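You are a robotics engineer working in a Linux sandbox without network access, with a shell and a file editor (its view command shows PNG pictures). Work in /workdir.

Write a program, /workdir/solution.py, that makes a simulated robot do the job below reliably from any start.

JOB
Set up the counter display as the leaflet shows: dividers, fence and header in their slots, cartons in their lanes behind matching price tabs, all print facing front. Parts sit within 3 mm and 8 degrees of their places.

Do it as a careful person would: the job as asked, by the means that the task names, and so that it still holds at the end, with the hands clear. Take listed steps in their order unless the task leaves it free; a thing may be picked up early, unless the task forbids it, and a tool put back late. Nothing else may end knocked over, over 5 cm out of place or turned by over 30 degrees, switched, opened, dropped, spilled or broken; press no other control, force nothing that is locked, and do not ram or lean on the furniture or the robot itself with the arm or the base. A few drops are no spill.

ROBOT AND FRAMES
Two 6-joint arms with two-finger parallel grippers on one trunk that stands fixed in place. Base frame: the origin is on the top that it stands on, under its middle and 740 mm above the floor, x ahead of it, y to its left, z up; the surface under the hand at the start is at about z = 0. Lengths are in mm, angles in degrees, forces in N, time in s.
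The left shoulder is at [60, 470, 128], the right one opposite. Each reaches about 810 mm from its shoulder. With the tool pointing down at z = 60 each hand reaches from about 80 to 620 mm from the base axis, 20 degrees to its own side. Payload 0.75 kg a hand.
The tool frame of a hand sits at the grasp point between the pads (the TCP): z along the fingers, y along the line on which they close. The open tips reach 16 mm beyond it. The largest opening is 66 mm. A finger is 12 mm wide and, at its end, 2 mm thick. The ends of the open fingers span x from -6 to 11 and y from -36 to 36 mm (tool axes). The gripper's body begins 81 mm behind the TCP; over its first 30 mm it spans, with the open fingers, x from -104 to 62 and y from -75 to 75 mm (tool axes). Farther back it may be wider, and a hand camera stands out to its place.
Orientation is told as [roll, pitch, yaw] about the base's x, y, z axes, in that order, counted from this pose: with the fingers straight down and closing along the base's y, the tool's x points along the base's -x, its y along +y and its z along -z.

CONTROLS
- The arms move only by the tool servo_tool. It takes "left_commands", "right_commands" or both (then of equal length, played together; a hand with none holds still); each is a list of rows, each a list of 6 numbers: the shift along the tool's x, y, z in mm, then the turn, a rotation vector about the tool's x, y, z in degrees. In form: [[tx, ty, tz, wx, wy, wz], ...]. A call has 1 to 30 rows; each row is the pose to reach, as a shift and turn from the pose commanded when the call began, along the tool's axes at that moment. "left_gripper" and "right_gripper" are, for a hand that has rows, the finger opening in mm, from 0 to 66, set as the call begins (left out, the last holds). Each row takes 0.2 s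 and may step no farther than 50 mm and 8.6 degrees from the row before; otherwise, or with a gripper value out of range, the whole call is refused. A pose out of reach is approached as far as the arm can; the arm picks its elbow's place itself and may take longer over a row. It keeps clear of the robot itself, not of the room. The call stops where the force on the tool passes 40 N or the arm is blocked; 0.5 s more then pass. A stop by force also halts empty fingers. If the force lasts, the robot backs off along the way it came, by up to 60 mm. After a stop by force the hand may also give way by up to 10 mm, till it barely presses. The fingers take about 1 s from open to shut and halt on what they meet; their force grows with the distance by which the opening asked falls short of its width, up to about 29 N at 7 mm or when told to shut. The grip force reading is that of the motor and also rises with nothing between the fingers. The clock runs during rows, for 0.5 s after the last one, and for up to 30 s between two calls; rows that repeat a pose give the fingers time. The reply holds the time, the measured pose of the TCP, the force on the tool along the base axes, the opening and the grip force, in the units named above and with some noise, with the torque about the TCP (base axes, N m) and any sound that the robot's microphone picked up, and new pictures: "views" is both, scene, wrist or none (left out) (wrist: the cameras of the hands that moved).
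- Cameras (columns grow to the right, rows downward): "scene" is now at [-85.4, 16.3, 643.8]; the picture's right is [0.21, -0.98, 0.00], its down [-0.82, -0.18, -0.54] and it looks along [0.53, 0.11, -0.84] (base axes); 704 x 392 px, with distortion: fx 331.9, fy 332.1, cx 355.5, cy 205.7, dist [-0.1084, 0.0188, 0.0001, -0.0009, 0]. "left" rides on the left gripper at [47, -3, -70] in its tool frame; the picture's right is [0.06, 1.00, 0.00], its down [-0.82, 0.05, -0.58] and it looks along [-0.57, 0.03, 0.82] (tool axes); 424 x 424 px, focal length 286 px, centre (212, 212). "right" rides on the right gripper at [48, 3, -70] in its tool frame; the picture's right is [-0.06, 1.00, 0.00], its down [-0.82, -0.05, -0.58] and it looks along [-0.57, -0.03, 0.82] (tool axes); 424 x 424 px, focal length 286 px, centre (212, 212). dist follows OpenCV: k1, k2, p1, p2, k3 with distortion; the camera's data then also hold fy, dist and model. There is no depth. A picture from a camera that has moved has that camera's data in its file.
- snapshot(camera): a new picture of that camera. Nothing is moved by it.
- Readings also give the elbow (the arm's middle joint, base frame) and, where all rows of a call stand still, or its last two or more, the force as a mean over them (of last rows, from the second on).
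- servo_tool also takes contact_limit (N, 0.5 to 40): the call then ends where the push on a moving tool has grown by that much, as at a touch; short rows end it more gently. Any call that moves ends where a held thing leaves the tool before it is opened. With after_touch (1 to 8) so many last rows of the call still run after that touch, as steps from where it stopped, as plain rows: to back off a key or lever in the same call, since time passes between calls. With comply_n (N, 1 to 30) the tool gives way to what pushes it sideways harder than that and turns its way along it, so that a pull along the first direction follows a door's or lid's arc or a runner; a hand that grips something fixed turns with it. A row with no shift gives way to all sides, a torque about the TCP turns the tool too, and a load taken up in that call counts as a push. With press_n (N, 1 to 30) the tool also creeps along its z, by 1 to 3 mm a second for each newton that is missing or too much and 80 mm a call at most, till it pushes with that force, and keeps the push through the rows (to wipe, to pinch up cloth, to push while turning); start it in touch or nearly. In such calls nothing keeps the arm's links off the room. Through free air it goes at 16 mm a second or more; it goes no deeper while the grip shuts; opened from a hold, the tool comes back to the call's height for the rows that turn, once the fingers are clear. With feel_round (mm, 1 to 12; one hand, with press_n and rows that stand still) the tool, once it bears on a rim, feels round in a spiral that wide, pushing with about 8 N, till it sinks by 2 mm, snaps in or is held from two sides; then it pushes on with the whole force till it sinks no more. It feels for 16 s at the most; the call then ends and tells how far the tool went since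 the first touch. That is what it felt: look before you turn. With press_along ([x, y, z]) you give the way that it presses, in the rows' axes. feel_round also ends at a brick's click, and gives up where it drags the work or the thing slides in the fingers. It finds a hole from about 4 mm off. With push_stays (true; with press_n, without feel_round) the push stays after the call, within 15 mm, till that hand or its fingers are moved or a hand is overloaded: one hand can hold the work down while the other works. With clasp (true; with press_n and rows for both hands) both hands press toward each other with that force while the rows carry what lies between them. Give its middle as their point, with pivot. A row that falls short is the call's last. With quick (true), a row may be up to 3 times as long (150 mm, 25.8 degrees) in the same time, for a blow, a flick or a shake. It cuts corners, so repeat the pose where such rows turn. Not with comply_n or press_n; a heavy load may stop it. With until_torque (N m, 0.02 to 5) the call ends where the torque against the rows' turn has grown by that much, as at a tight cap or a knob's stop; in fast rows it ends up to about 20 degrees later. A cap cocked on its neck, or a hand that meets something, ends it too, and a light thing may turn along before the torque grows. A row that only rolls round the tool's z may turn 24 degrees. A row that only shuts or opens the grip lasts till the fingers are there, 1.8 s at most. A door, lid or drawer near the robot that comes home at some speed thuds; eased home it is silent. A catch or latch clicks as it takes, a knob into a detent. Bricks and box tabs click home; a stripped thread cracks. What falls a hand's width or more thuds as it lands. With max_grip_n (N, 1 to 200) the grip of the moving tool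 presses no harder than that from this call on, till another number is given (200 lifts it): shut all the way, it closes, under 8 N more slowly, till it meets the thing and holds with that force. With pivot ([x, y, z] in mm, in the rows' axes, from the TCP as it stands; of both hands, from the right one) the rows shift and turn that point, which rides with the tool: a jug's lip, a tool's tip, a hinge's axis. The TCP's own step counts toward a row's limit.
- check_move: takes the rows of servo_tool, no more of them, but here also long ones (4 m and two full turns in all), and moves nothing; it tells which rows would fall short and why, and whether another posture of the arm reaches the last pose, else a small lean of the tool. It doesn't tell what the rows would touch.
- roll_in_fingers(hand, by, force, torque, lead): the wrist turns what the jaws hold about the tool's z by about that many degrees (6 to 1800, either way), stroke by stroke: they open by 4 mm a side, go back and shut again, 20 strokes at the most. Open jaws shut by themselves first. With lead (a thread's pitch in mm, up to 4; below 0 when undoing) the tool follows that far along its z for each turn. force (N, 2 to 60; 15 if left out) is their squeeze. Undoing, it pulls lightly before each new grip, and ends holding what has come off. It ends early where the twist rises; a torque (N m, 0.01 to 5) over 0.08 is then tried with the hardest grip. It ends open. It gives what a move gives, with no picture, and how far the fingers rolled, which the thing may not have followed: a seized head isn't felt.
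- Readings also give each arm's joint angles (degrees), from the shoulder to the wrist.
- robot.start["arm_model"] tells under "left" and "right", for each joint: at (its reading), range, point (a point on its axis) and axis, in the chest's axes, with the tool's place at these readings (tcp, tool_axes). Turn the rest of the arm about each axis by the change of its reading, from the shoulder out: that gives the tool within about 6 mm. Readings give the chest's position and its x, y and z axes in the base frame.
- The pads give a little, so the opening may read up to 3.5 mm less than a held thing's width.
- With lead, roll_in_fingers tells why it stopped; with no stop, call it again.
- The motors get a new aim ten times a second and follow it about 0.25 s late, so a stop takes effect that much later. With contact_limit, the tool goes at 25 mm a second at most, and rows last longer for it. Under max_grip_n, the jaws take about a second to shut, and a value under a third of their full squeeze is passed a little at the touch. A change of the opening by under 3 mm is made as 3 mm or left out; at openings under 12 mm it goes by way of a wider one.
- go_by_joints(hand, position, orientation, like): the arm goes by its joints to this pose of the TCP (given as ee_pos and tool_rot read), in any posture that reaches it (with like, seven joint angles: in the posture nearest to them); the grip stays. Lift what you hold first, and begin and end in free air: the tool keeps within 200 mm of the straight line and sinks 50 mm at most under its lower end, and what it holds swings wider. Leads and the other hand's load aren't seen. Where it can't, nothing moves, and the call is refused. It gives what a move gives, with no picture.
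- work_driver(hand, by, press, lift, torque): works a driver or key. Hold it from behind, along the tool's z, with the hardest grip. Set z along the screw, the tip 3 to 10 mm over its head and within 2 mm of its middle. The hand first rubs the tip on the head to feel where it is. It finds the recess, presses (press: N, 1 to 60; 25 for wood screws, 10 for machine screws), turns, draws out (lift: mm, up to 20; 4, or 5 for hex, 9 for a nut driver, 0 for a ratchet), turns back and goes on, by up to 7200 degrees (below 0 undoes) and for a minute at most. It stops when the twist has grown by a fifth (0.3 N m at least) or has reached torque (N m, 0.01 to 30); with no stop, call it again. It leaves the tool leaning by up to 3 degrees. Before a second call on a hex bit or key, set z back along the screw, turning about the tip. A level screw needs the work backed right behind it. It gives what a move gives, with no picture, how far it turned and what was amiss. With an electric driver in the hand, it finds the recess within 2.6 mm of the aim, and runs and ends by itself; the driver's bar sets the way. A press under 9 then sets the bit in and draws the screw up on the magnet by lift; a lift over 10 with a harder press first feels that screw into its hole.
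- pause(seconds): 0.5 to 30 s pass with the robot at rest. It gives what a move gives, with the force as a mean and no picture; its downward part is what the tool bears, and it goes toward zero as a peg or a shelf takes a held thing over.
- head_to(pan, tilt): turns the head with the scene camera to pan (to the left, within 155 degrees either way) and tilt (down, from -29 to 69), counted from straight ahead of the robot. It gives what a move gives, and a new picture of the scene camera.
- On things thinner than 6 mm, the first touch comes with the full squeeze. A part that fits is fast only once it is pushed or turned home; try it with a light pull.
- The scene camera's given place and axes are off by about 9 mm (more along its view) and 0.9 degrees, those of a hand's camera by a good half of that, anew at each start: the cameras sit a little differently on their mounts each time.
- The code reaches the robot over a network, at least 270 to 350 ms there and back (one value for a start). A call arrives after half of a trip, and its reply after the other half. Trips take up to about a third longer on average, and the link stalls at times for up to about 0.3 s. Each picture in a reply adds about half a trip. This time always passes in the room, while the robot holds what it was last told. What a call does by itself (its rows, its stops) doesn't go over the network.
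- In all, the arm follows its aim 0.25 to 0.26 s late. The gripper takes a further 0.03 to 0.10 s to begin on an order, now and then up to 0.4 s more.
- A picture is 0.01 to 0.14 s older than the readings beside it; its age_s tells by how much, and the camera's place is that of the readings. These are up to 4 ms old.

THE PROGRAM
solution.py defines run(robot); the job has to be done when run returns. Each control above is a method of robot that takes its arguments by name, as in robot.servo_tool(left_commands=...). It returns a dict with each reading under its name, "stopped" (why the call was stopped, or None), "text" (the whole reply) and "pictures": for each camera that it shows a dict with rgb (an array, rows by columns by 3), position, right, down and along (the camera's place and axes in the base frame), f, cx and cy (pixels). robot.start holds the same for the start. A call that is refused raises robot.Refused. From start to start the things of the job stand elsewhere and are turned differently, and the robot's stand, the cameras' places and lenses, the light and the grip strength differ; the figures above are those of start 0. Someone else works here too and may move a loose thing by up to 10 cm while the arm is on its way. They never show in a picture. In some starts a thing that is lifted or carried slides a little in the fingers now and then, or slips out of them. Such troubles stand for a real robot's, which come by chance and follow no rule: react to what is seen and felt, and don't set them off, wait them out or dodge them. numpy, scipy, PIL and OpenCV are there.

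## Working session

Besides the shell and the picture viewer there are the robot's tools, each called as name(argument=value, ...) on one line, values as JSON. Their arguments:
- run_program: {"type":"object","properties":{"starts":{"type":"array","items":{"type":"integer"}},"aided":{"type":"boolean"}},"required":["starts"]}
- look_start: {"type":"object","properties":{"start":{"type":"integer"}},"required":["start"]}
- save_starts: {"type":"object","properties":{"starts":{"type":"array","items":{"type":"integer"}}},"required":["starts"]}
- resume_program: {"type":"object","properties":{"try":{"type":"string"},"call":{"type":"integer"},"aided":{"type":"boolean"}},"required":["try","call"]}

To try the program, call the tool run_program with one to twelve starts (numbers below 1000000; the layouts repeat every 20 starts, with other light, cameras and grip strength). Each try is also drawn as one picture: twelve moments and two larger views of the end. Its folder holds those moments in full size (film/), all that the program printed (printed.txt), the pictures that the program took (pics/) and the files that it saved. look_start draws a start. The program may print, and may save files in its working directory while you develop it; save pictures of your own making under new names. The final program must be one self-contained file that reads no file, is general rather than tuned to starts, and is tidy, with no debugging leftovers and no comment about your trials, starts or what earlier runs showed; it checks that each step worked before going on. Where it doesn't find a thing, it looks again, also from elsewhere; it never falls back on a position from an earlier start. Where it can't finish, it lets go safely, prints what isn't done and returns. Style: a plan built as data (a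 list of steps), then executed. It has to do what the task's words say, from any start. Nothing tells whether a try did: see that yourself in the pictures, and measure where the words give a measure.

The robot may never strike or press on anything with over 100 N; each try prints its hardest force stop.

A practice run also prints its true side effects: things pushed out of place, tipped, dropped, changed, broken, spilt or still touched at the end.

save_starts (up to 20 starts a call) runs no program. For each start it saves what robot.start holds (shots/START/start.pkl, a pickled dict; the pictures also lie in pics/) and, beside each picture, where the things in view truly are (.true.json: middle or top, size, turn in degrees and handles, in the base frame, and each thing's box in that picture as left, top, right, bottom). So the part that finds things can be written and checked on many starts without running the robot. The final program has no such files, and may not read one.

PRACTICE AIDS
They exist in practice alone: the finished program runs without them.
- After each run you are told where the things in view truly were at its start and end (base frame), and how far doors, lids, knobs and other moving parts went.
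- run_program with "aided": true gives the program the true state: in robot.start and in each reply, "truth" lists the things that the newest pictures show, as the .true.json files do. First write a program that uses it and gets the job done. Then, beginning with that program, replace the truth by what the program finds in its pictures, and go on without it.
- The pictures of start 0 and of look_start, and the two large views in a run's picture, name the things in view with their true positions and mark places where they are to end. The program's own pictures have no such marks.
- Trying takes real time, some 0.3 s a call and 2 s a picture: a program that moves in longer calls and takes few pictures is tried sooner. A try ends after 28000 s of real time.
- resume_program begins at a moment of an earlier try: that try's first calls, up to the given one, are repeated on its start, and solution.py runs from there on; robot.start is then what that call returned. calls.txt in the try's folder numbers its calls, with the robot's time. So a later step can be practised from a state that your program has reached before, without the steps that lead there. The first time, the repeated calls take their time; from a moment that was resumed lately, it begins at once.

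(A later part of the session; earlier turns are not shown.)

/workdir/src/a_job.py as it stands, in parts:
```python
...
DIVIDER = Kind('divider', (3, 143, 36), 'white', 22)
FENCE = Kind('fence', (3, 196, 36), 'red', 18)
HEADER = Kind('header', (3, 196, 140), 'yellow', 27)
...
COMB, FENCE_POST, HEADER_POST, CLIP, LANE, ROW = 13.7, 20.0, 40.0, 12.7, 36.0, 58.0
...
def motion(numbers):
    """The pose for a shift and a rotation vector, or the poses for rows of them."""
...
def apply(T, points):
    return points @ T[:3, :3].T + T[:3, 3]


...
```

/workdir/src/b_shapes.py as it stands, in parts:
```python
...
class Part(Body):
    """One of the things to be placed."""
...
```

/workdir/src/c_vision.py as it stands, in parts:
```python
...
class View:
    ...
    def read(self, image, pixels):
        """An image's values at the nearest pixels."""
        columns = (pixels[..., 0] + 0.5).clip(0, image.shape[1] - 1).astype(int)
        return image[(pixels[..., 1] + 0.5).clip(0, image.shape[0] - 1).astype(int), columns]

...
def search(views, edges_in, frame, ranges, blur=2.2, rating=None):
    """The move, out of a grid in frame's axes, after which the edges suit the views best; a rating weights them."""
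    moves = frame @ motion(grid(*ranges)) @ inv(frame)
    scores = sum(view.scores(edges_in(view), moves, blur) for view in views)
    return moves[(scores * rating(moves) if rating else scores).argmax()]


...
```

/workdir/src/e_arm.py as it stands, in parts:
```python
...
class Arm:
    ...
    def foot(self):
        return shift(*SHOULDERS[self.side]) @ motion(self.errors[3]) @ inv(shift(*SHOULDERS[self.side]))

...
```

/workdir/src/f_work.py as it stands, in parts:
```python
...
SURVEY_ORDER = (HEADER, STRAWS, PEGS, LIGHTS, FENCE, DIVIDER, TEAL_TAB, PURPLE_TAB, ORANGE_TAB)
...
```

```bash
cd /workdir/dev && cat > feels2.py <<'EOF'
from fits import *
import re
num=lambda s: np.array(s.split(),float)
rows=[]
for d in sorted(glob.glob(f'/workdir/runs/{int(sys.argv[1]):03d}_start*')):
    L=open(d+'/trace.txt').read().split('\n')
    for i,l in enumerate(L):
        if ' feel ' not in l: continue
        b=re.findall(r'\[([^\[\]]*)\]',l); off,F=num(b[1]),num(b[2]); n=None; at=None
        for m in L[i+1:i+14]:
            if 'body measure' in m or 'body face_on' in m: at=num(re.findall(r'\[([^\[\]]*)\]',m)[-1]); n=re.search(r'(?:measure|face_on) (\D+) [P\d]',m)[1]
            elif ' glide ' in m or ' feel ' in m or 'settle' in m: break
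        if n and n.split()[-1] in sys.argv[2:]:
            k=[k for k in SURVEY_ORDER if k.name==n.strip(' P')][0]; T=motion(at); p=Part(k,T)
            e=apply(T,p.corners[::2])[:,2].reshape(2,2).max(0)-{DIVIDER:COMB,FENCE:20,HEADER:40}.get(k,CLIP); foot=apply(T,p.half*(0,0,-1))
            print(d[-3:],n[:3],l.split('feel ')[1][0],'off %4.1f %4.1f %4.1f'%tuple(off[:3]),'Fz %4.1f'%F[2],'ends %5.1f %5.1f'%tuple(e),'foot %.1f %.1f yaw %.1f'%(foot[0],foot[1],at[5]), 'rx %.1f'%off[3])
EOF
python feels2.py 16 header
```

```text
160 hea r off -0.2  1.3  5.7 Fz  0.2 ends  -1.9   0.3 foot 82.7 2.6 yaw 0.1 rx 0.6
160 hea r off  2.5  1.3  7.7 Fz 11.2 ends   1.4   0.1 foot 81.4 0.6 yaw -0.3 rx 1.1
160 hea r off  0.2 -0.7  4.4 Fz  0.6 ends  -3.7  -2.8 foot 82.6 -0.7 yaw 0.1 rx 0.3
160 hea r off  0.9  1.3  7.6 Fz  7.1 ends   1.2   0.1 foot 81.8 0.8 yaw 0.1 rx 1.2
160 hea r off  1.6  1.2  4.5 Fz  0.4 ends  -6.9   0.4 foot 83.2 5.6 yaw -0.4 rx 0.8
160 hea r off -0.7  2.1  4.3 Fz  1.5 ends  -6.2   0.5 foot 81.1 4.8 yaw -0.4 rx 0.7
160 hea r off -1.6  3.6  6.2 Fz  6.9 ends   1.2  -2.9 foot 81.4 -1.7 yaw -0.2 rx 1.1
160 hea r off  0.3  0.0  3.9 Fz -1.2 ends   4.9   5.5 foot 80.4 0.4 yaw -0.1 rx 0.6
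160 hea r off -0.2  2.4  4.5 Fz  5.7 ends   1.2  -5.2 foot 81.8 -1.4 yaw -0.2 rx 0.9
160 hea r off  1.5 -0.5 -0.8 Fz  1.2 ends  -7.3  -8.1 foot 83.0 -0.3 yaw -0.1 rx 0.1
161 hea r off -0.5 -0.1  7.4 Fz -0.4 ends   0.0   1.5 foot 84.3 -0.7 yaw 0.2 rx 0.8
161 hea r off  0.1  2.6  1.9 Fz  3.5 ends   0.7 -11.5 foot 82.3 -5.7 yaw -0.3 rx 0.4
161 hea r off  1.0  0.8  5.4 Fz  2.1 ends   0.2  -3.8 foot 83.2 -1.1 yaw 0.0 rx 0.4
161 hea r off -0.8  3.9  7.5 Fz  9.1 ends   0.4  -0.3 foot 81.9 2.8 yaw 0.1 rx 1.5
161 hea r off -0.8  1.7  3.9 Fz  4.2 ends   0.9  -7.7 foot 82.3 -3.3 yaw -0.4 rx 0.9
161 hea r off -0.1 -0.9  4.3 Fz  0.2 ends  -2.5  -3.3 foot 83.7 0.3 yaw 0.2 rx 0.4
161 hea r off  0.1  2.4  8.0 Fz  7.8 ends   0.6  -0.4 foot 81.8 3.9 yaw -0.4 rx 1.3
161 hea r off  0.5  1.3  7.8 Fz  6.7 ends   0.7  -0.4 foot 82.5 1.9 yaw -0.1 rx 1.1
161 hea r off  4.9 -1.4  4.3 Fz  4.6 ends  -4.5  -1.3 foot 84.5 -0.2 yaw 0.0 rx 0.5
161 hea r off -0.3  2.4  8.1 Fz  7.8 ends   0.4  -0.1 foot 80.9 1.9 yaw -0.3 rx 1.1
161 hea r off  0.3  1.8  5.6 Fz  9.9 ends   0.1  -4.3 foot 82.9 -1.8 yaw -0.4 rx 0.8
161 hea r off  1.4  0.2 -0.4 Fz  0.1 ends  -9.0  -7.8 foot 83.5 -0.8 yaw -0.1 rx -0.0
163 hea r off  1.5  0.1 -1.0 Fz  0.5 ends  -9.0  -9.9 foot 84.0 -0.8 yaw -0.1 rx -0.3
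165 hea r off -0.4  1.2  6.2 Fz  3.8 ends  -3.3   0.4 foot 83.0 3.4 yaw -0.2 rx 0.7
165 hea r off  0.2 -0.4 -4.5 Fz  0.2 ends -11.6 -13.2 foot 82.5 -0.8 yaw -0.1 rx -0.2
166 hea r off  1.7  0.8  2.0 Fz  6.5 ends -11.2   0.9 foot 83.7 8.7 yaw 0.0 rx 0.8
166 hea r off -0.8  2.4  3.7 Fz  2.3 ends  -8.8   0.9 foot 83.1 7.7 yaw -0.4 rx 1.0
166 hea r off -0.4  2.4  4.4 Fz  2.1 ends  -7.4   0.8 foot 82.5 5.1 yaw -0.2 rx 0.8
166 hea r off -0.7  2.0  5.9 Fz  6.2 ends   0.8  -4.1 foot 83.2 -4.5 yaw -0.0 rx 0.8
166 hea r off -0.1 -0.1  8.4 Fz  0.5 ends   0.8   0.7 foot 83.7 -3.3 yaw -0.1 rx 1.0
166 hea r off -0.4  1.6  1.3 Fz  0.7 ends  -7.7  -5.7 foot 82.4 -0.9 yaw -0.2 rx 0.4
167 hea r off  0.2 -1.3 -3.5 Fz  1.0 ends -10.4 -11.7 foot 82.3 -1.1 yaw -0.0 rx -0.3
168 hea r off -1.9  2.1  8.0 Fz  5.8 ends   0.7   0.1 foot 80.0 1.8 yaw 0.2 rx 1.0
168 hea r off -1.3  3.3  1.9 Fz  3.6 ends   0.5 -11.1 foot 81.6 -3.9 yaw -0.3 rx 0.3
168 hea r off  1.0 -1.6 -0.2 Fz  0.0 ends  -6.6  -8.3 foot 82.5 -1.3 yaw 0.4 rx -0.1
169 hea r off  0.7 -1.4  3.7 Fz -0.4 ends  -4.3  -3.4 foot 83.6 0.1 yaw 0.2 rx 0.2
169 hea r off  0.5  0.4 -2.7 Fz -0.9 ends  -8.8 -11.4 foot 83.6 -0.4 yaw 0.1 rx -0.0
170 hea r off -0.2  0.8  6.5 Fz -1.3 ends  -3.1   0.5 foot 83.2 3.8 yaw 0.3 rx 0.9
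170 hea r off  1.4  0.6  1.0 Fz  2.7 ends -14.2   1.0 foot 83.4 10.4 yaw -0.1 rx 0.4
170 hea r off -0.2  1.6  3.5 Fz  0.0 ends  -8.7   0.6 foot 83.5 6.4 yaw 0.2 rx 0.5
170 hea r off -1.0  0.2 -0.8 Fz -2.5 ends  -7.8  -7.6 foot 82.1 -1.9 yaw 0.1 rx -0.0
171 hea r off  1.0  1.4  5.4 Fz  1.2 ends  -2.7  -0.9 foot 84.2 4.2 yaw -0.0 rx 0.5
171 hea r off  0.7 -0.1  4.8 Fz  1.1 ends  -4.1  -1.5 foot 83.8 2.4 yaw 0.1 rx 0.6
171 hea r off -0.3  1.6  6.3 Fz -0.2 ends  -1.3  -0.6 foot 81.7 3.4 yaw 0.2 rx 0.8
171 hea r off -1.2  1.9  5.7 Fz  0.1 ends  -1.3  -1.0 foot 81.1 2.5 yaw 0.2 rx 0.6
171 hea r off -1.7  2.1  0.1 Fz  0.9 ends  -5.1  -9.5 foot 79.4 0.3 yaw 0.0 rx 0.2
171 hea r off  2.2  0.3  6.3 Fz  6.7 ends  -1.5  -1.7 foot 84.0 0.0 yaw -0.6 rx 0.9
171 hea r off -1.9  2.2  0.0 Fz  0.1 ends  -8.6  -7.3 foot 80.2 1.1 yaw 0.5 rx 0.4
171 hea r off  1.5  0.8  5.7 Fz  8.6 ends  -1.8  -1.6 foot 82.8 1.6 yaw -0.5 rx 1.0
171 hea r off  2.4  0.8  6.3 Fz  7.2 ends  -2.3  -1.6 foot 83.7 1.5 yaw -0.4 rx 1.1
171 hea r off  2.8 -0.5  3.0 Fz  7.2 ends  -8.1  -1.3 foot 84.9 3.8 yaw 0.1 rx 0.9
171 hea r off  2.5  0.6  2.4 Fz  3.0 ends -10.3  -1.0 foot 85.3 4.8 yaw -0.3 rx 0.6
171 hea r off  2.8  1.2  1.9 Fz  1.9 ends -10.3  -0.9 foot 84.9 4.9 yaw 0.3 rx 0.5
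171 hea r off  1.0  3.0  2.2 Fz  3.4 ends  -9.6  -0.6 foot 83.3 5.1 yaw 0.1 rx 0.7
171 hea r off -1.0  1.7  6.8 Fz  4.2 ends  -2.4   0.4 foot 82.3 -1.0 yaw 0.0 rx 0.9
171 hea r off  0.8  1.0  1.3 Fz  1.7 ends   8.4   7.5 foot 79.2 0.6 yaw 0.3 rx 0.7
171 hea r off  0.9  0.2  5.3 Fz  1.2 ends  -2.7  -0.0 foot 83.2 2.2 yaw 0.0 rx 0.9
171 hea r off  0.9  1.8  4.4 Fz  4.2 ends  -5.6   0.2 foot 84.1 5.6 yaw 0.2 rx 1.1
171 hea r off -0.3  2.8  3.8 Fz  0.4 ends  -7.6   0.4 foot 83.0 6.8 yaw -0.3 rx 0.8
171 hea r off -0.8  2.9 -2.1 Fz  2.0 ends  -9.2 -10.9 foot 82.4 -0.8 yaw -0.1 rx 0.1
173 hea r off -0.1 -0.3  0.1 Fz -0.4 ends  -8.6  -7.8 foot 82.5 -1.0 yaw -0.1 rx -0.0
```

```bash
cd /workdir/dev && python feels2.py 16 divider fence tab > /tmp/f.txt; awk '{ if ($11>-3.5 || $12>-3.5) print }' /tmp/f.txt; echo; awk '{ if (!($11>-3.5 || $12>-3.5)) {k=$2 $3; n[k]++; s[k]+=$7; q[k]+=$7*$7; x[k]+=$5*$5; y[k]+=$6*$6} } END{for(k in n) print k,n[k],s[k]/n[k],sqrt(q[k]/n[k]-(s[k]/n[k])^2), sqrt(x[k]/n[k]), sqrt(y[k]/n[k])}' /tmp/f.txt; python hit.py 16.160:145,149,155,159 c=4 s=3 crop=330
```

```text
160 div r off  1.4  1.0  4.5 Fz  4.8 ends   0.5  -6.2 foot 2.6 -21.7 yaw 90.7 rx 0.3
160 div r off  3.1  0.4  4.0 Fz  1.5 ends   0.8  -6.8 foot 3.1 -22.2 yaw 90.2 rx 0.3
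160 div r off  3.9 -0.1  4.4 Fz  4.0 ends   0.6  -6.6 foot 2.6 -22.5 yaw 89.9 rx 0.4
160 pur l off  0.2  1.0  1.2 Fz  0.6 ends   0.4  -3.6 foot -103.7 -53.2 yaw -0.2 rx -0.1
164 div r off  1.3  0.5  3.8 Fz  3.4 ends   0.4  -3.1 foot 3.1 82.1 yaw 89.5 rx 0.3
165 fen r off  1.4 -0.1  7.1 Fz 15.9 ends  -0.5  -0.3 foot -79.3 1.6 yaw 0.5 rx 0.4
165 tea l off  1.8 -1.5  6.3 Fz  7.3 ends  -0.8  -0.9 foot -100.4 -0.8 yaw 0.3 rx -0.5
166 fen r off  1.1  1.2  0.3 Fz  4.4 ends -14.2   0.6 foot -79.8 2.9 yaw -0.5 rx 0.7
166 fen r off  0.1  1.9  1.9 Fz  2.6 ends -11.8   0.5 foot -80.3 2.8 yaw -0.3 rx 0.7
166 pur l off -0.5 -1.4  0.7 Fz  2.6 ends  -1.1  -3.9 foot -103.7 -53.9 yaw -0.0 rx -0.2
167 pur l off  2.4 -0.0  6.1 Fz  9.8 ends  -0.8  -0.9 foot -100.4 -52.4 yaw 0.6 rx -0.4
167 pur l off  0.9 -1.2  5.9 Fz  7.7 ends  -0.9  -0.9 foot -101.7 -53.4 yaw -0.1 rx -0.4
167 pur l off -1.6  0.1 -1.1 Fz  1.3 ends  -2.0  -5.9 foot -103.7 -54.3 yaw -0.1 rx 0.0
169 ora l off  0.7 -1.3  7.3 Fz 15.4 ends   0.8  -1.7 foot -102.5 49.5 yaw 0.1 rx -0.5
170 div r off  1.2 -0.5  1.4 Fz  3.5 ends   0.0 -12.9 foot 2.1 -83.0 yaw 89.5 rx 0.5
170 div r off  2.5 -0.7  1.6 Fz  2.3 ends   0.3 -10.4 foot 2.7 -82.9 yaw 89.5 rx 0.4
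170 div r off  4.2 -0.6  2.2 Fz  2.9 ends  -0.6 -11.4 foot 2.9 -82.9 yaw 89.6 rx 0.4
170 div r off  0.9  0.1  1.9 Fz  5.1 ends -12.0   1.9 foot -4.7 -82.4 yaw 90.0 rx 0.3
170 div r off  2.1 -0.2  1.9 Fz -2.1 ends  -8.5  -2.4 foot -1.5 -82.5 yaw 89.8 rx 0.4
170 fen r off  2.5  1.8  7.4 Fz 13.3 ends  -1.0   0.5 foot -78.1 2.5 yaw 0.2 rx 0.9
170 fen r off -0.4  1.7 -0.1 Fz  2.0 ends -17.4   0.7 foot -81.1 4.7 yaw -0.0 rx 0.4
170 fen r off -0.7  2.7  1.6 Fz  1.2 ends -12.2   0.4 foot -81.5 3.8 yaw -0.2 rx 0.7
170 pur l off -0.9 -0.7  0.7 Fz  1.8 ends   5.1   8.2 foot -103.5 -56.8 yaw -0.5 rx -0.1
171 div r off  1.7  0.3  2.2 Fz  5.1 ends   1.5 -11.4 foot 3.3 -82.2 yaw 90.1 rx 0.3
171 div r off  2.5  0.3  2.5 Fz  4.2 ends   1.3 -11.0 foot 2.9 -82.4 yaw 89.9 rx 0.2
171 div r off  3.4  0.2  3.1 Fz  4.0 ends   1.1 -10.3 foot 1.9 -82.4 yaw 90.0 rx 0.1
171 div r off  0.9 -0.8  2.0 Fz  9.9 ends -12.9   1.8 foot -5.0 -82.8 yaw 90.2 rx 0.2
171 div r off -0.0  0.9  2.9 Fz  3.8 ends -10.6   1.7 foot -4.2 -81.6 yaw 89.7 rx 0.4
171 div r off  1.0 -0.2  1.3 Fz -0.9 ends -10.4  -1.3 foot -1.3 -82.6 yaw 89.9 rx 0.1
173 div r off  1.4 -0.3  3.0 Fz  5.0 ends   1.2  -8.8 foot 4.2 21.8 yaw 89.3 rx 0.2
173 div r off  0.9  0.3  2.4 Fz  2.5 ends   0.3  -7.7 foot 1.3 22.4 yaw 89.2 rx 0.2
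173 pur l off -0.2 -2.2  5.0 Fz  7.8 ends  -1.5  -3.2 foot -103.1 -57.2 yaw -0.1 rx -0.6

divr 48 -1.44583 1.7259 0.789778 0.517607
fenr 12 -1.66667 1.26711 0.636396 0.776745
purl 8 0.1875 0.950575 0.522015 0.964365
oral 11 -0.1 1.0804 0.580752 0.910544
teal 12 -0.166667 1.0957 0.397911 0.621155
```

View /workdir/pics/f.png

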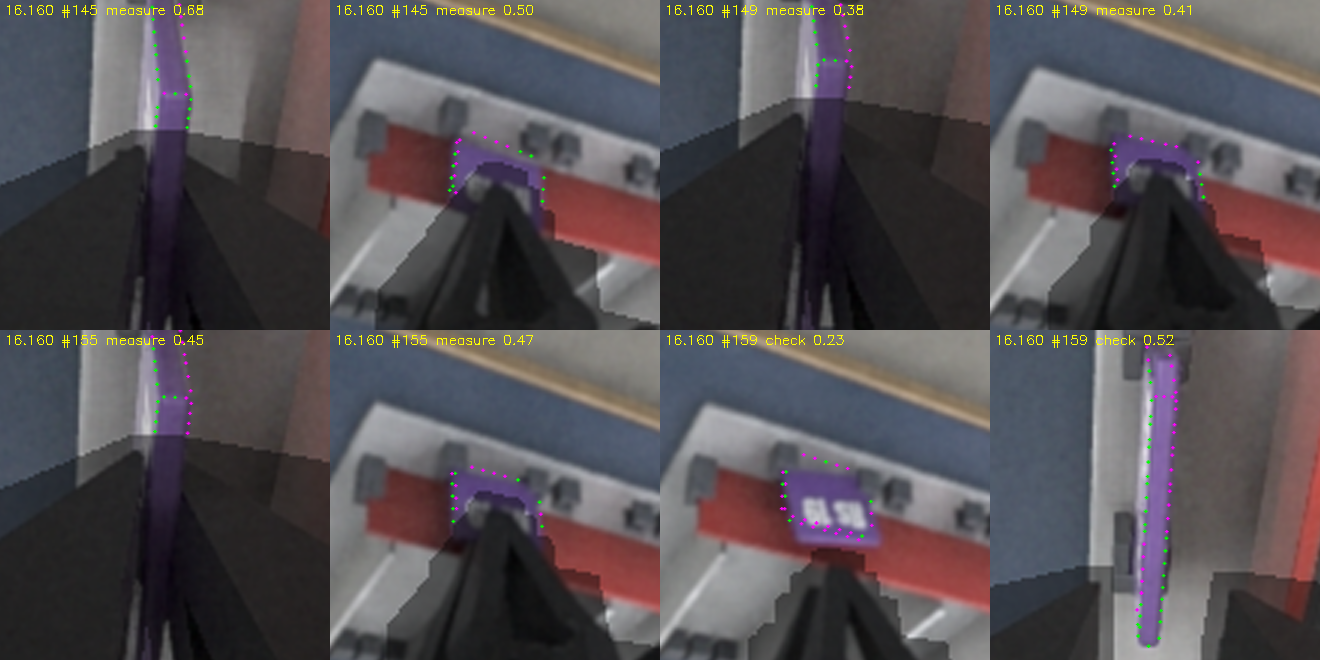

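```bash
cd /workdir/dev && for s in 161 163 165 166 167 168 169 170 171 173; do echo -n "$s: "; grep -E 'body (measure|check) .* tab' ../runs/016_start$s/trace.txt | awk '{printf "%s%s:%s/%s ", substr($5,1,1), substr($3,2), $8, $9}'; echo; done | cut -c1-330; python hit.py 16.170:$(grep -E 'body (measure|check) purple tab' ../runs/016_start170/trace.txt | awk '{printf "%s,", substr($3,2)}' | cut -d, -f1,4,6,7) c=4 s=2.5 crop=330
```

```text
161: m129:0.69/51 m132:0.65/44 m136:0.58/38 m137:0.67/44 c141:0.70/63 m148:0.73/59 m151:0.50/31 m152:0.53/32 m156:0.54/31 m157:0.53/30 c161:0.63/72 m168:0.64/35 m171:0.55/28 m172:0.26/13 m176:0.46/17 m177:0.43/16 c181:0.66/64 
163: m130:0.78/54 m133:0.74/42 m137:0.51/24 m138:0.44/20 c142:0.60/78 m149:0.63/41 m152:0.57/29 m153:0.48/25 m157:0.58/29 m158:0.59/30 c162:0.63/66 m169:0.49/26 m170:0.49/26 m173:0.38/18 m174:0.44/19 m178:0.40/17 m179:0.32/17 c183:0.63/62 
165: m140:0.57/43 m141:0.64/47 m144:0.52/33 m145:0.53/34 m149:0.47/28 m150:0.51/29 c154:0.58/59 m161:0.61/48 m164:0.71/54 m168:0.72/56 m172:0.61/40 m176:0.60/34 m177:0.55/32 c181:0.67/68 m188:0.56/38 m189:0.56/38 m192:0.45/22 m193:0.38/20 m197:0.52/25 m198:0.50/24 c202:0.70/78 
166: m140:0.72/52 m143:0.47/23 m144:0.47/29 m148:0.41/16 m149:0.46/19 c153:0.65/87 m167:0.67/46 m170:0.40/22 m171:0.40/23 m175:0.57/27 m176:0.56/27 c180:0.65/85 m187:0.57/32 m188:0.59/33 m191:0.41/19 m192:0.50/23 m196:0.57/23 m197:0.52/22 c201:0.63/63 
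167: m129:0.64/68 m132:0.75/76 m136:0.73/76 m139:0.72/75 m143:0.64/50 m146:0.53/35 m147:0.54/49 m151:0.67/50 c155:0.69/102 m162:0.45/38 m163:0.52/41 m166:0.41/29 m167:0.44/31 m171:0.50/31 m172:0.36/29 c176:0.61/62 m183:0.50/36 m184:0.58/37 m187:0.40/25 m188:0.39/25 m192:0.51/31 m193:0.52/32 c197:0.67/64 
168: m129:0.72/48 m132:0.40/21 m133:0.43/24 m137:0.47/23 m138:0.47/24 c142:0.56/67 m149:0.56/39 m150:0.56/39 m153:0.40/22 m154:0.36/20 m158:0.50/25 m159:0.46/23 c163:0.66/73 m170:0.61/35 m173:0.42/20 m174:0.40/19 m178:0.36/16 m179:0.42/19 c183:0.62/60 
169: m128:0.47/28 m129:0.43/26 m132:0.31/14 m133:0.25/10 m137:0.31/13 m138:0.41/17 c142:0.61/58 m149:0.42/27 m150:0.45/30 m153:0.29/16 m154:0.19/10 m158:0.31/15 m159:0.26/12 c163:0.57/55 m170:0.50/23 m171:0.49/22 m174:0.47/20 m175:0.56/23 m179:0.55/21 m180:0.59/23 m184:0.35/13 m185:0.48/21 m189:0.46/16 m190:0.28/8 c194:0.67/55 
170: m180:0.61/44 m183:0.52/32 m184:0.40/27 m188:0.42/21 m189:0.31/21 c193:0.55/54 m200:0.60/43 m201:0.58/42 m204:0.32/17 m205:0.37/19 m209:0.52/26 m210:0.53/26 c214:0.65/86 m221:0.61/42 m224:0.45/24 m225:0.49/26 m229:0.55/28 m230:0.58/29 c234:0.65/70 
171: m159:0.72/50 m162:0.76/41 m166:0.50/23 m167:0.45/21 c171:0.68/87 m178:0.65/43 m181:0.61/33 m185:0.52/27 m186:0.50/26 c190:0.69/69 m197:0.43/23 m198:0.45/24 m201:0.23/10 m202:0.34/14 m206:0.39/16 m207:0.36/14 c211:0.57/51 
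173: m136:0.68/41 m139:0.66/37 m143:0.75/46 m147:0.55/27 m148:0.62/33 m152:0.47/21 m153:0.46/23 c157:0.68/54 m164:0.45/25 m165:0.60/30 m168:0.41/20 m169:0.40/19 m173:0.44/19 m174:0.40/19 c178:0.70/78 m185:0.50/28 m186:0.54/30 m189:0.48/22 m190:0.49/23 m194:0.50/21 m195:0.51/22 c199:0.75/85 Traceback (most recent call last):
  File "/workdir/dev/hit.py", line 16, in <module>
    d,views,bodies,tg=load_fit(r,int(k.rstrip('ab')))
                                 ~~~^^^^^^^^^^^^^^^^
ValueError: invalid literal for int() with base 10: ''
```

View /workdir/pics/f.png

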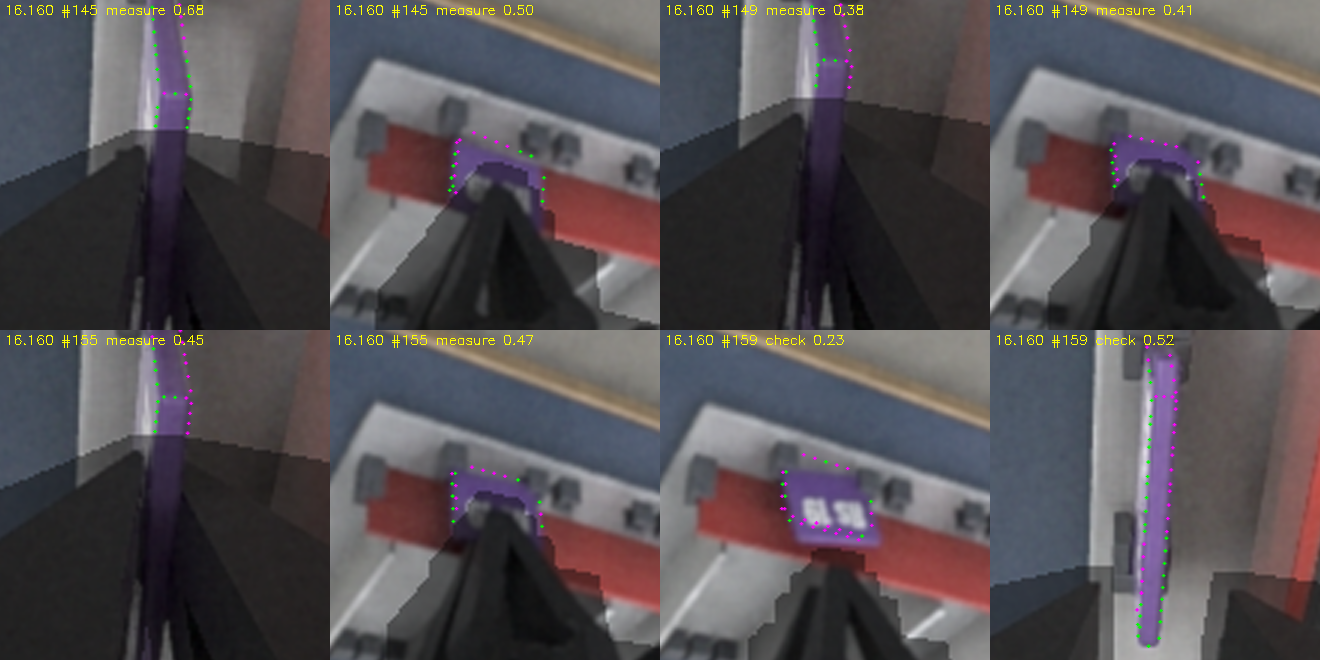

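```bash
cd /workdir/dev && python hit.py 16.169:128,132,142 16.170:180,183 16.171:197 c=4 s=3 crop=300 step=3
```

```text
(no output)
```

View /workdir/pics/f.png

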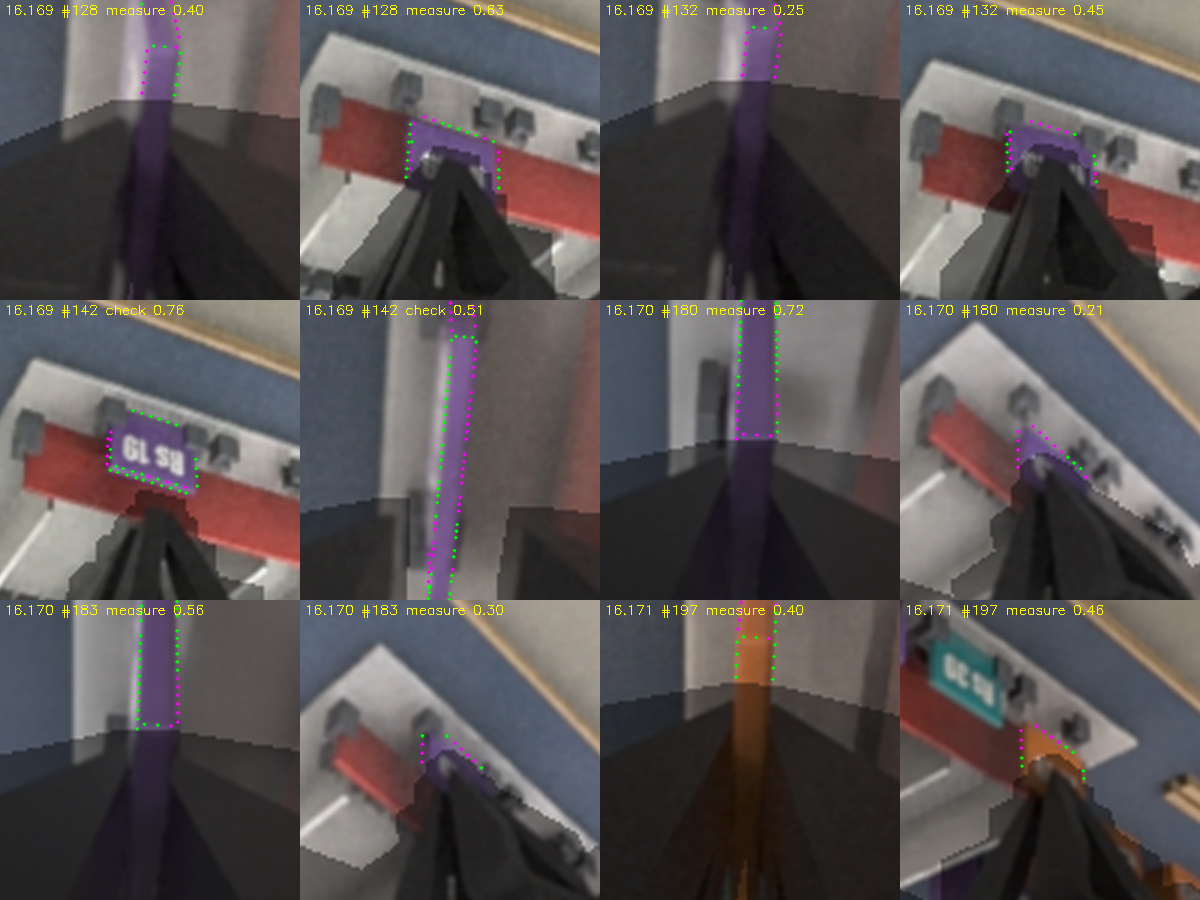

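```bash
cd /workdir && wc -l src/*.py && cat build.sh && cat src/a_job.py src/b_shapes.py
```

```text
  130 src/a_job.py
  138 src/b_shapes.py
  230 src/c_vision.py
  231 src/d_find.py
  289 src/e_arm.py
  743 src/f_work.py
   89 src/z_dev.py
 1850 total
#!/bin/bash
# build.sh [final] [extra python]
cd /workdir
if [ "$1" = final ]; then cat src/[a-y]_*.py > solution.py; else cat src/[a-z]_*.py > solution.py; echo "$1" >> solution.py; fi
python -c "import ast;ast.parse(open('solution.py').read())" && wc -l solution.py
"""Sets up the counter display that the leaflet shows, with two arms.

Everything in the room is modelled as boxes. The head camera finds the tray and the loose parts; each arm then
learns its own errors from pictures of the tray. A part is looked at closely before it is gripped, measured again
in the hand over its place while the other hand's camera watches, eased in by feel, and checked when it stands free.

Lengths are in mm and angles in degrees. A pose is a 4 x 4 matrix, in the base frame unless said otherwise.
"""
import itertools
from collections import Counter, namedtuple
from contextlib import suppress
from functools import cached_property, lru_cache, partial

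import cv2
import numpy as np
from numpy.linalg import inv, norm
from scipy import ndimage
from scipy.spatial.transform import Rotation

# ------------------------------------------------------------------------------------------------------- the job

# A part's own frame is in its middle; its print faces -x and z is up. Bite is how far down the fingers take it.
Kind = namedtuple('Kind', 'name size colour bite')
DIVIDER = Kind('divider', (3, 143, 36), 'white', 22)
FENCE = Kind('fence', (3, 196, 36), 'red', 18)
HEADER = Kind('header', (3, 196, 140), 'yellow', 27)
ORANGE_TAB = Kind('orange tab', (3, 38, 32), 'orange', 16)
TEAL_TAB = Kind('teal tab', (3, 38, 32), 'teal', 16)
PURPLE_TAB = Kind('purple tab', (3, 38, 32), 'purple', 16)
PEGS = Kind('peg carton', (39, 54, 58), 'orange', 17)
STRAWS = Kind('straw carton', (59, 39, 95), 'teal', 24)
LIGHTS = Kind('tea light carton', (39, 54, 58), 'purple', 17)

# A step puts one part at x, y and yaw in the tray's frame. Its gates are the rims that the part has to pass on
# the way down: the rim's height over the tray's floor, and how far along x the part keeps off its place there.
Step = namedtuple('Step', 'kind x y yaw gates')
COMB, FENCE_POST, HEADER_POST, CLIP, LANE, ROW = 13.7, 20.0, 40.0, 12.7, 36.0, 58.0
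# The cartons at the ends of a lane go in first and close to its ends, which leaves the last one the most room.
ROW_OF_THREE = ((41.2, ((LANE, -6),)), (-41.2, ((LANE, 6),)), (0, ((ROW, 0), (LANE, 0))))
PLAN = [
    *[Step(DIVIDER, 0, y, 90, ((COMB, 0),)) for y in (82.5, 22.5, -22.5, -82.5)],
    Step(FENCE, -81.25, 0, 0, ((FENCE_POST, 0),)),
    Step(PURPLE_TAB, -103.3, -52.5, 0, ((CLIP, 0),)),
    Step(TEAL_TAB, -103.3, 0, 0, ((CLIP, 0),)),
    Step(ORANGE_TAB, -103.3, 52.5, 0, ((CLIP, 0),)),
    *[Step(LIGHTS, x, -52.5, 0, gates) for x, gates in ROW_OF_THREE],
    *[Step(PEGS, x, 52.5, 0, gates) for x, gates in ROW_OF_THREE],
    Step(STRAWS, 31.2, 0, 0, ((ROW, -6), (LANE, -6))),
    Step(STRAWS, -29.8, 0, 0, ((STRAWS.size[2], -7), (LANE, -5), (COMB, 1.5))),
    Step(HEADER, 82.3, 0, 0, ((HEADER_POST, 0),)),
]


class Setback(Exception):
    """Something did not go as planned; the step is tried again from a fresh look."""


class Slip(Setback):
    """A part has left the fingers."""

    def __init__(self, part):
        super().__init__(f'the {part.kind.name} slipped out of the fingers')
        self.part = part


# --------------------------------------------------------------------------------------------------------- poses

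def shift(x, y, z):
    T = np.eye(4)
    T[:3, 3] = x, y, z
    return T


def turn(axis, angle):
    """Turn about the axis 'x', 'y' or 'z'."""
    i, j = {'x': (1, 2), 'y': (2, 0), 'z': (0, 1)}[axis]
    T = np.eye(4)
    T[i, i] = T[j, j] = np.cos(np.radians(angle))
    T[j, i] = np.sin(np.radians(angle))
    T[i, j] = -T[j, i]
    return T


def motion(numbers):
    """The pose for a shift and a rotation vector, or the poses for rows of them."""
    numbers = np.asarray(numbers, float)
    T = np.tile(np.eye(4), numbers.shape[:-1] + (1, 1))
    T[..., :3, 3] = numbers[..., :3]
    T[..., :3, :3] = Rotation.from_rotvec(numbers[..., 3:], degrees=True).as_matrix()
    return T


def six(T):
    """Shift and rotation vector of a pose."""
    return np.r_[T[:3, 3], Rotation.from_matrix(T[:3, :3]).as_rotvec(degrees=True)]


def apply(T, points):
    return points @ T[:3, :3].T + T[:3, 3]


def apart(A, B):
    """Distance and angle between two poses."""
    d = six(inv(A) @ B)
    return norm(d[:3]), norm(d[3:])


def up(T, height):
    return shift(0, 0, height) @ T


def turn_of(T):
    """A pose without its shift."""
    return shift(*-T[:3, 3]) @ T


QUARTER_TURNS = motion(np.c_[np.zeros((24, 3)), Rotation.create_group('O').as_rotvec(degrees=True)]).round()


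def levelling(T):
    """The quarter turn of a pose's own frame that brings its z nearest to upright."""
    return max(QUARTER_TURNS, key=lambda turned: ((T @ turned)[2, 2], turned.trace()))


def grid(*ranges):
    """All combinations of values; each range is (reach to either side, step), or 0 for none."""
    axes = [np.arange(-(r[0] // r[1]), r[0] // r[1] + 1) * r[1] if r else [0] for r in ranges]
    return np.stack(np.meshgrid(*axes, indexing='ij'), -1).reshape(-1, len(ranges))


# -------------------------------------------------------------------------------------------------------- shapes

COLOURS = {  # of faces that look up, where white is 200
    'table': (148, 141, 133), 'mat': (62, 72, 91), 'wood': (170, 138, 98), 'white': (200, 200, 200),
    'grey': (95, 98, 104), 'black': (48, 48, 48), 'red': (195, 72, 68), 'yellow': (235, 195, 52),
    'green': (55, 115, 78), 'orange': (228, 130, 70), 'purple': (122, 92, 163), 'teal': (60, 138, 143),
}
MAT, FLOOR = 12.0, 17.6  # heights of the mat on the board and of the tray's floor


class Body:
    """Boxes (x0, x1, y0, y1, z0, z1, colour) at a pose."""

    def __init__(self, boxes, pose):
        self.pose = pose
        spans = np.array([box[:6] for box in boxes], float).reshape(-1, 3, 2)
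        self.low, self.high = spans.min(2), spans.max(2)
        self.colours = np.array([COLOURS[box[6]] for box in boxes], float)

    @cached_property
    def rims(self):
        """Points along the boxes' edges: place, step along, the two faces' normals, box, way to a corner, length."""
        rows = []
        for box, (low, high) in enumerate(zip(self.low, self.high)):
            for a, su, sv in itertools.product(range(3), (-1, 1), (-1, 1)):
                u, v, length = (a + 1) % 3, (a + 2) % 3, high[a] - low[a]
                n = int(np.clip(length, 1, 300))
                along = (np.arange(n) + 0.5) * length / n
                row = np.zeros((n, 15))
                row[:, [u, v]] = (high if su > 0 else low)[u], (high if sv > 0 else low)[v]
                row[:, [3 + a, 6 + u, 9 + v, 12, 14]] = length / n, su, sv, box, length
                row[:, a], row[:, 13] = low[a] + along, np.minimum(along, along[::-1])
                rows.append(row)
        return np.vstack(rows)

    @cached_property
    def shell(self):
        """Points all over the boxes' faces, closer on small boxes."""
        points = []
        for low, high in zip(self.low, self.high):
            counts = np.ceil((high - low) / np.clip(np.median(high - low) / 3, 5, 16)).astype(int) + 1
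            cells = np.indices(counts).reshape(3, -1).T / (counts - 1)
            points.append(low + cells[((cells == 0) | (cells == 1)).any(1)] * (high - low))
        return np.vstack(points)

    def distance(self, points, limit):
        """How near the points come, up to a limit."""
        points = apply(inv(self.pose), points)
        near = ((points > self.low.min(0) - limit) & (points < self.high.max(0) + limit)).all(1)
        if not near.any():
            return limit
        beyond = np.maximum(self.low - points[near, None], points[near, None] - self.high)
        return min(limit, (norm(beyond.clip(0), axis=2) + beyond.max(2).clip(None, 0)).min())

    def cast(self, origin, rays):
        """For each ray: the depth at which it meets the body, the box, and the z of that face's normal."""
        origin, rays = apply(inv(self.pose), origin), rays @ self.pose[:3, :3]
        slopes = (1 / np.where(np.abs(rays) < 1e-9, 1e-9, rays)).astype(np.float32).T[:, :, None]
        a, b = (slopes * (side - origin).astype(np.float32).T[:, None] for side in (self.low, self.high))
        enter = np.minimum(a, b)
        depth = enter.max(0)
        depth[(depth > np.maximum(a, b).min(0)) | (depth < 0)] = np.inf
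        ray, box = np.arange(len(rays)), depth.argmin(1)
        axis = enter[:, ray, box].argmax(0)
        grazing = np.abs(rays[ray, axis]) < 0.08 * norm(rays, axis=1)  # such a face mirrors what lies behind it
        return np.where(grazing, np.inf, depth[ray, box]), box, -np.sign(rays[ray, axis]) * self.pose[2, axis]


class Part(Body):
    """One of the things to be placed."""

    def __init__(self, kind, pose):
        x, y, z = self.half = np.array(kind.size) / 2
        boxes = [(-x, x, -y, y, -z, z, kind.colour)]
        if kind is HEADER:
            boxes.append((-x - 0.05, -x, -y, y, z - 42, z, 'green'))
        super().__init__(boxes, pose)
        self.kind = kind
        self.thin = x < 3
        self.corners = self.half * list(itertools.product((-1, 1), repeat=3))
        self.rack = None
        self.prints = None  # a carton's top, once it was seen from close by
        self.faced = kind in (DIVIDER, FENCE)  # whether it is known which side is the front
        self.doubted = False  # whether it may have toppled

    def height(self):
        """From its lowest corner up to its middle."""
        return np.abs(self.pose[2, :3]) @ self.half


# What is printed on a carton, as boxes in parts of its half size, and how much of each box the print covers:
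# the band, the name and the label on the front, the bar code on the back, the name on the top.
CARTON_MARKS = ((-1, -1, -1, 1, 0.68, 1, 1.0), (-1, -1, -0.4, 0.4, -0.15, 0.55, 0.4),
                (-1, -1, -0.75, 0.75, -0.65, -0.25, 1.0), (1, 1, -0.78, 0.78, -0.8, -0.25, 1.0),
                (-0.65, 0.65, -0.4, 0.4, 1, 1, 0.4))
FACE = np.c_[np.ones(13 * 13), grid((0.9, 0.148), (0.9, 0.148))]  # spots all over the back, in the same measure


def tray_boxes():
    boxes = [(-112.3, 91.9, -107.9, 107.9, -3, 0, 'white')]
    slots = (np.arange(12) - 5.5) * 15
    for side in (-1, 1):
        boxes.append((side * 72.3, side * 75.2, -92, 92, 0, COMB, 'grey'))
        boxes += [(side * 61.25, side * 72.3, a, b, 0, COMB, 'grey')
                  for a, b in zip([-92, *slots + 1.87], [*slots - 1.87, 92])]
    posts = [(-81.25, 0, 98.8, FENCE_POST), (82.3, 0, 98.8, HEADER_POST)]
    posts += [(-103.3, y, 19.65, CLIP) for y in (-52.5, 0, 52.5)]
    for (x, y, end, height), side in itertools.product(posts, (-1, 1)):
        boxes.append((x - 4.7, x + 4.7, y + side * end, y + side * (end + 3.7), 0, height, 'grey'))
        boxes += [(x + jaw * 2, x + jaw * 4.7, y + side * (end - 5.85), y + side * end, 0, height, 'grey')
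                  for jaw in (-1, 1)]
    return boxes


def rack_boxes(part):
    """The wooden blocks between which a thin part stands at first, in its own frame."""
    end, foot = part.half[1] - 2, -part.half[2]
    return [(jaw * 2, jaw * 7.5, side * max(end - 24, 0), side * end, foot, foot + 10, 'wood')
            for jaw in (-1, 1) for side in (-1, 1)]


def hand_boxes(gap):
    """A hand in its tool frame."""
    finger = [(-4, 10, 3, 6, 16), (-10, 12, 7, -8, 6), (-18, 14, 14, -30, -8), (-30, 22, 28, -81, -30)]
    boxes = [(x0, x1, side * gap / 2, side * (gap / 2 + thick), z0, z1, 'black')
             for x0, x1, thick, z0, z1 in finger for side in (-1, 1)]
    return boxes + [(-45, 62, -75, 75, -111, -81, 'black'), (-130, 30, -30, 30, -150, -90, 'black'),
                    (-45, 45, -45, 45, -235, -150, 'black'), (30, 64, -20, 20, -81, -60, 'black')]


# In the tray's frame: the board, the table, and the room kept free for the leaflet that leans behind the board.
BOARD = (-144.4, 173.2, -388.7, 386.4)
BOARD_BOXES = [(*BOARD, MAT - FLOOR - 1, MAT - FLOOR, 'mat'), (*BOARD, -FLOOR, MAT - FLOOR - 1, 'wood')]
TABLE_BOXES = [(-900, 900, -1200, 1200, -60, -FLOOR, 'table')]
LEAFLET_BOXES = [(BOARD[1] + 20 + 0.55 * z, 600, -260, 340, z - FLOOR, z + 50 - FLOOR, 'table')
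                 for z in range(0, 300, 50)]
```

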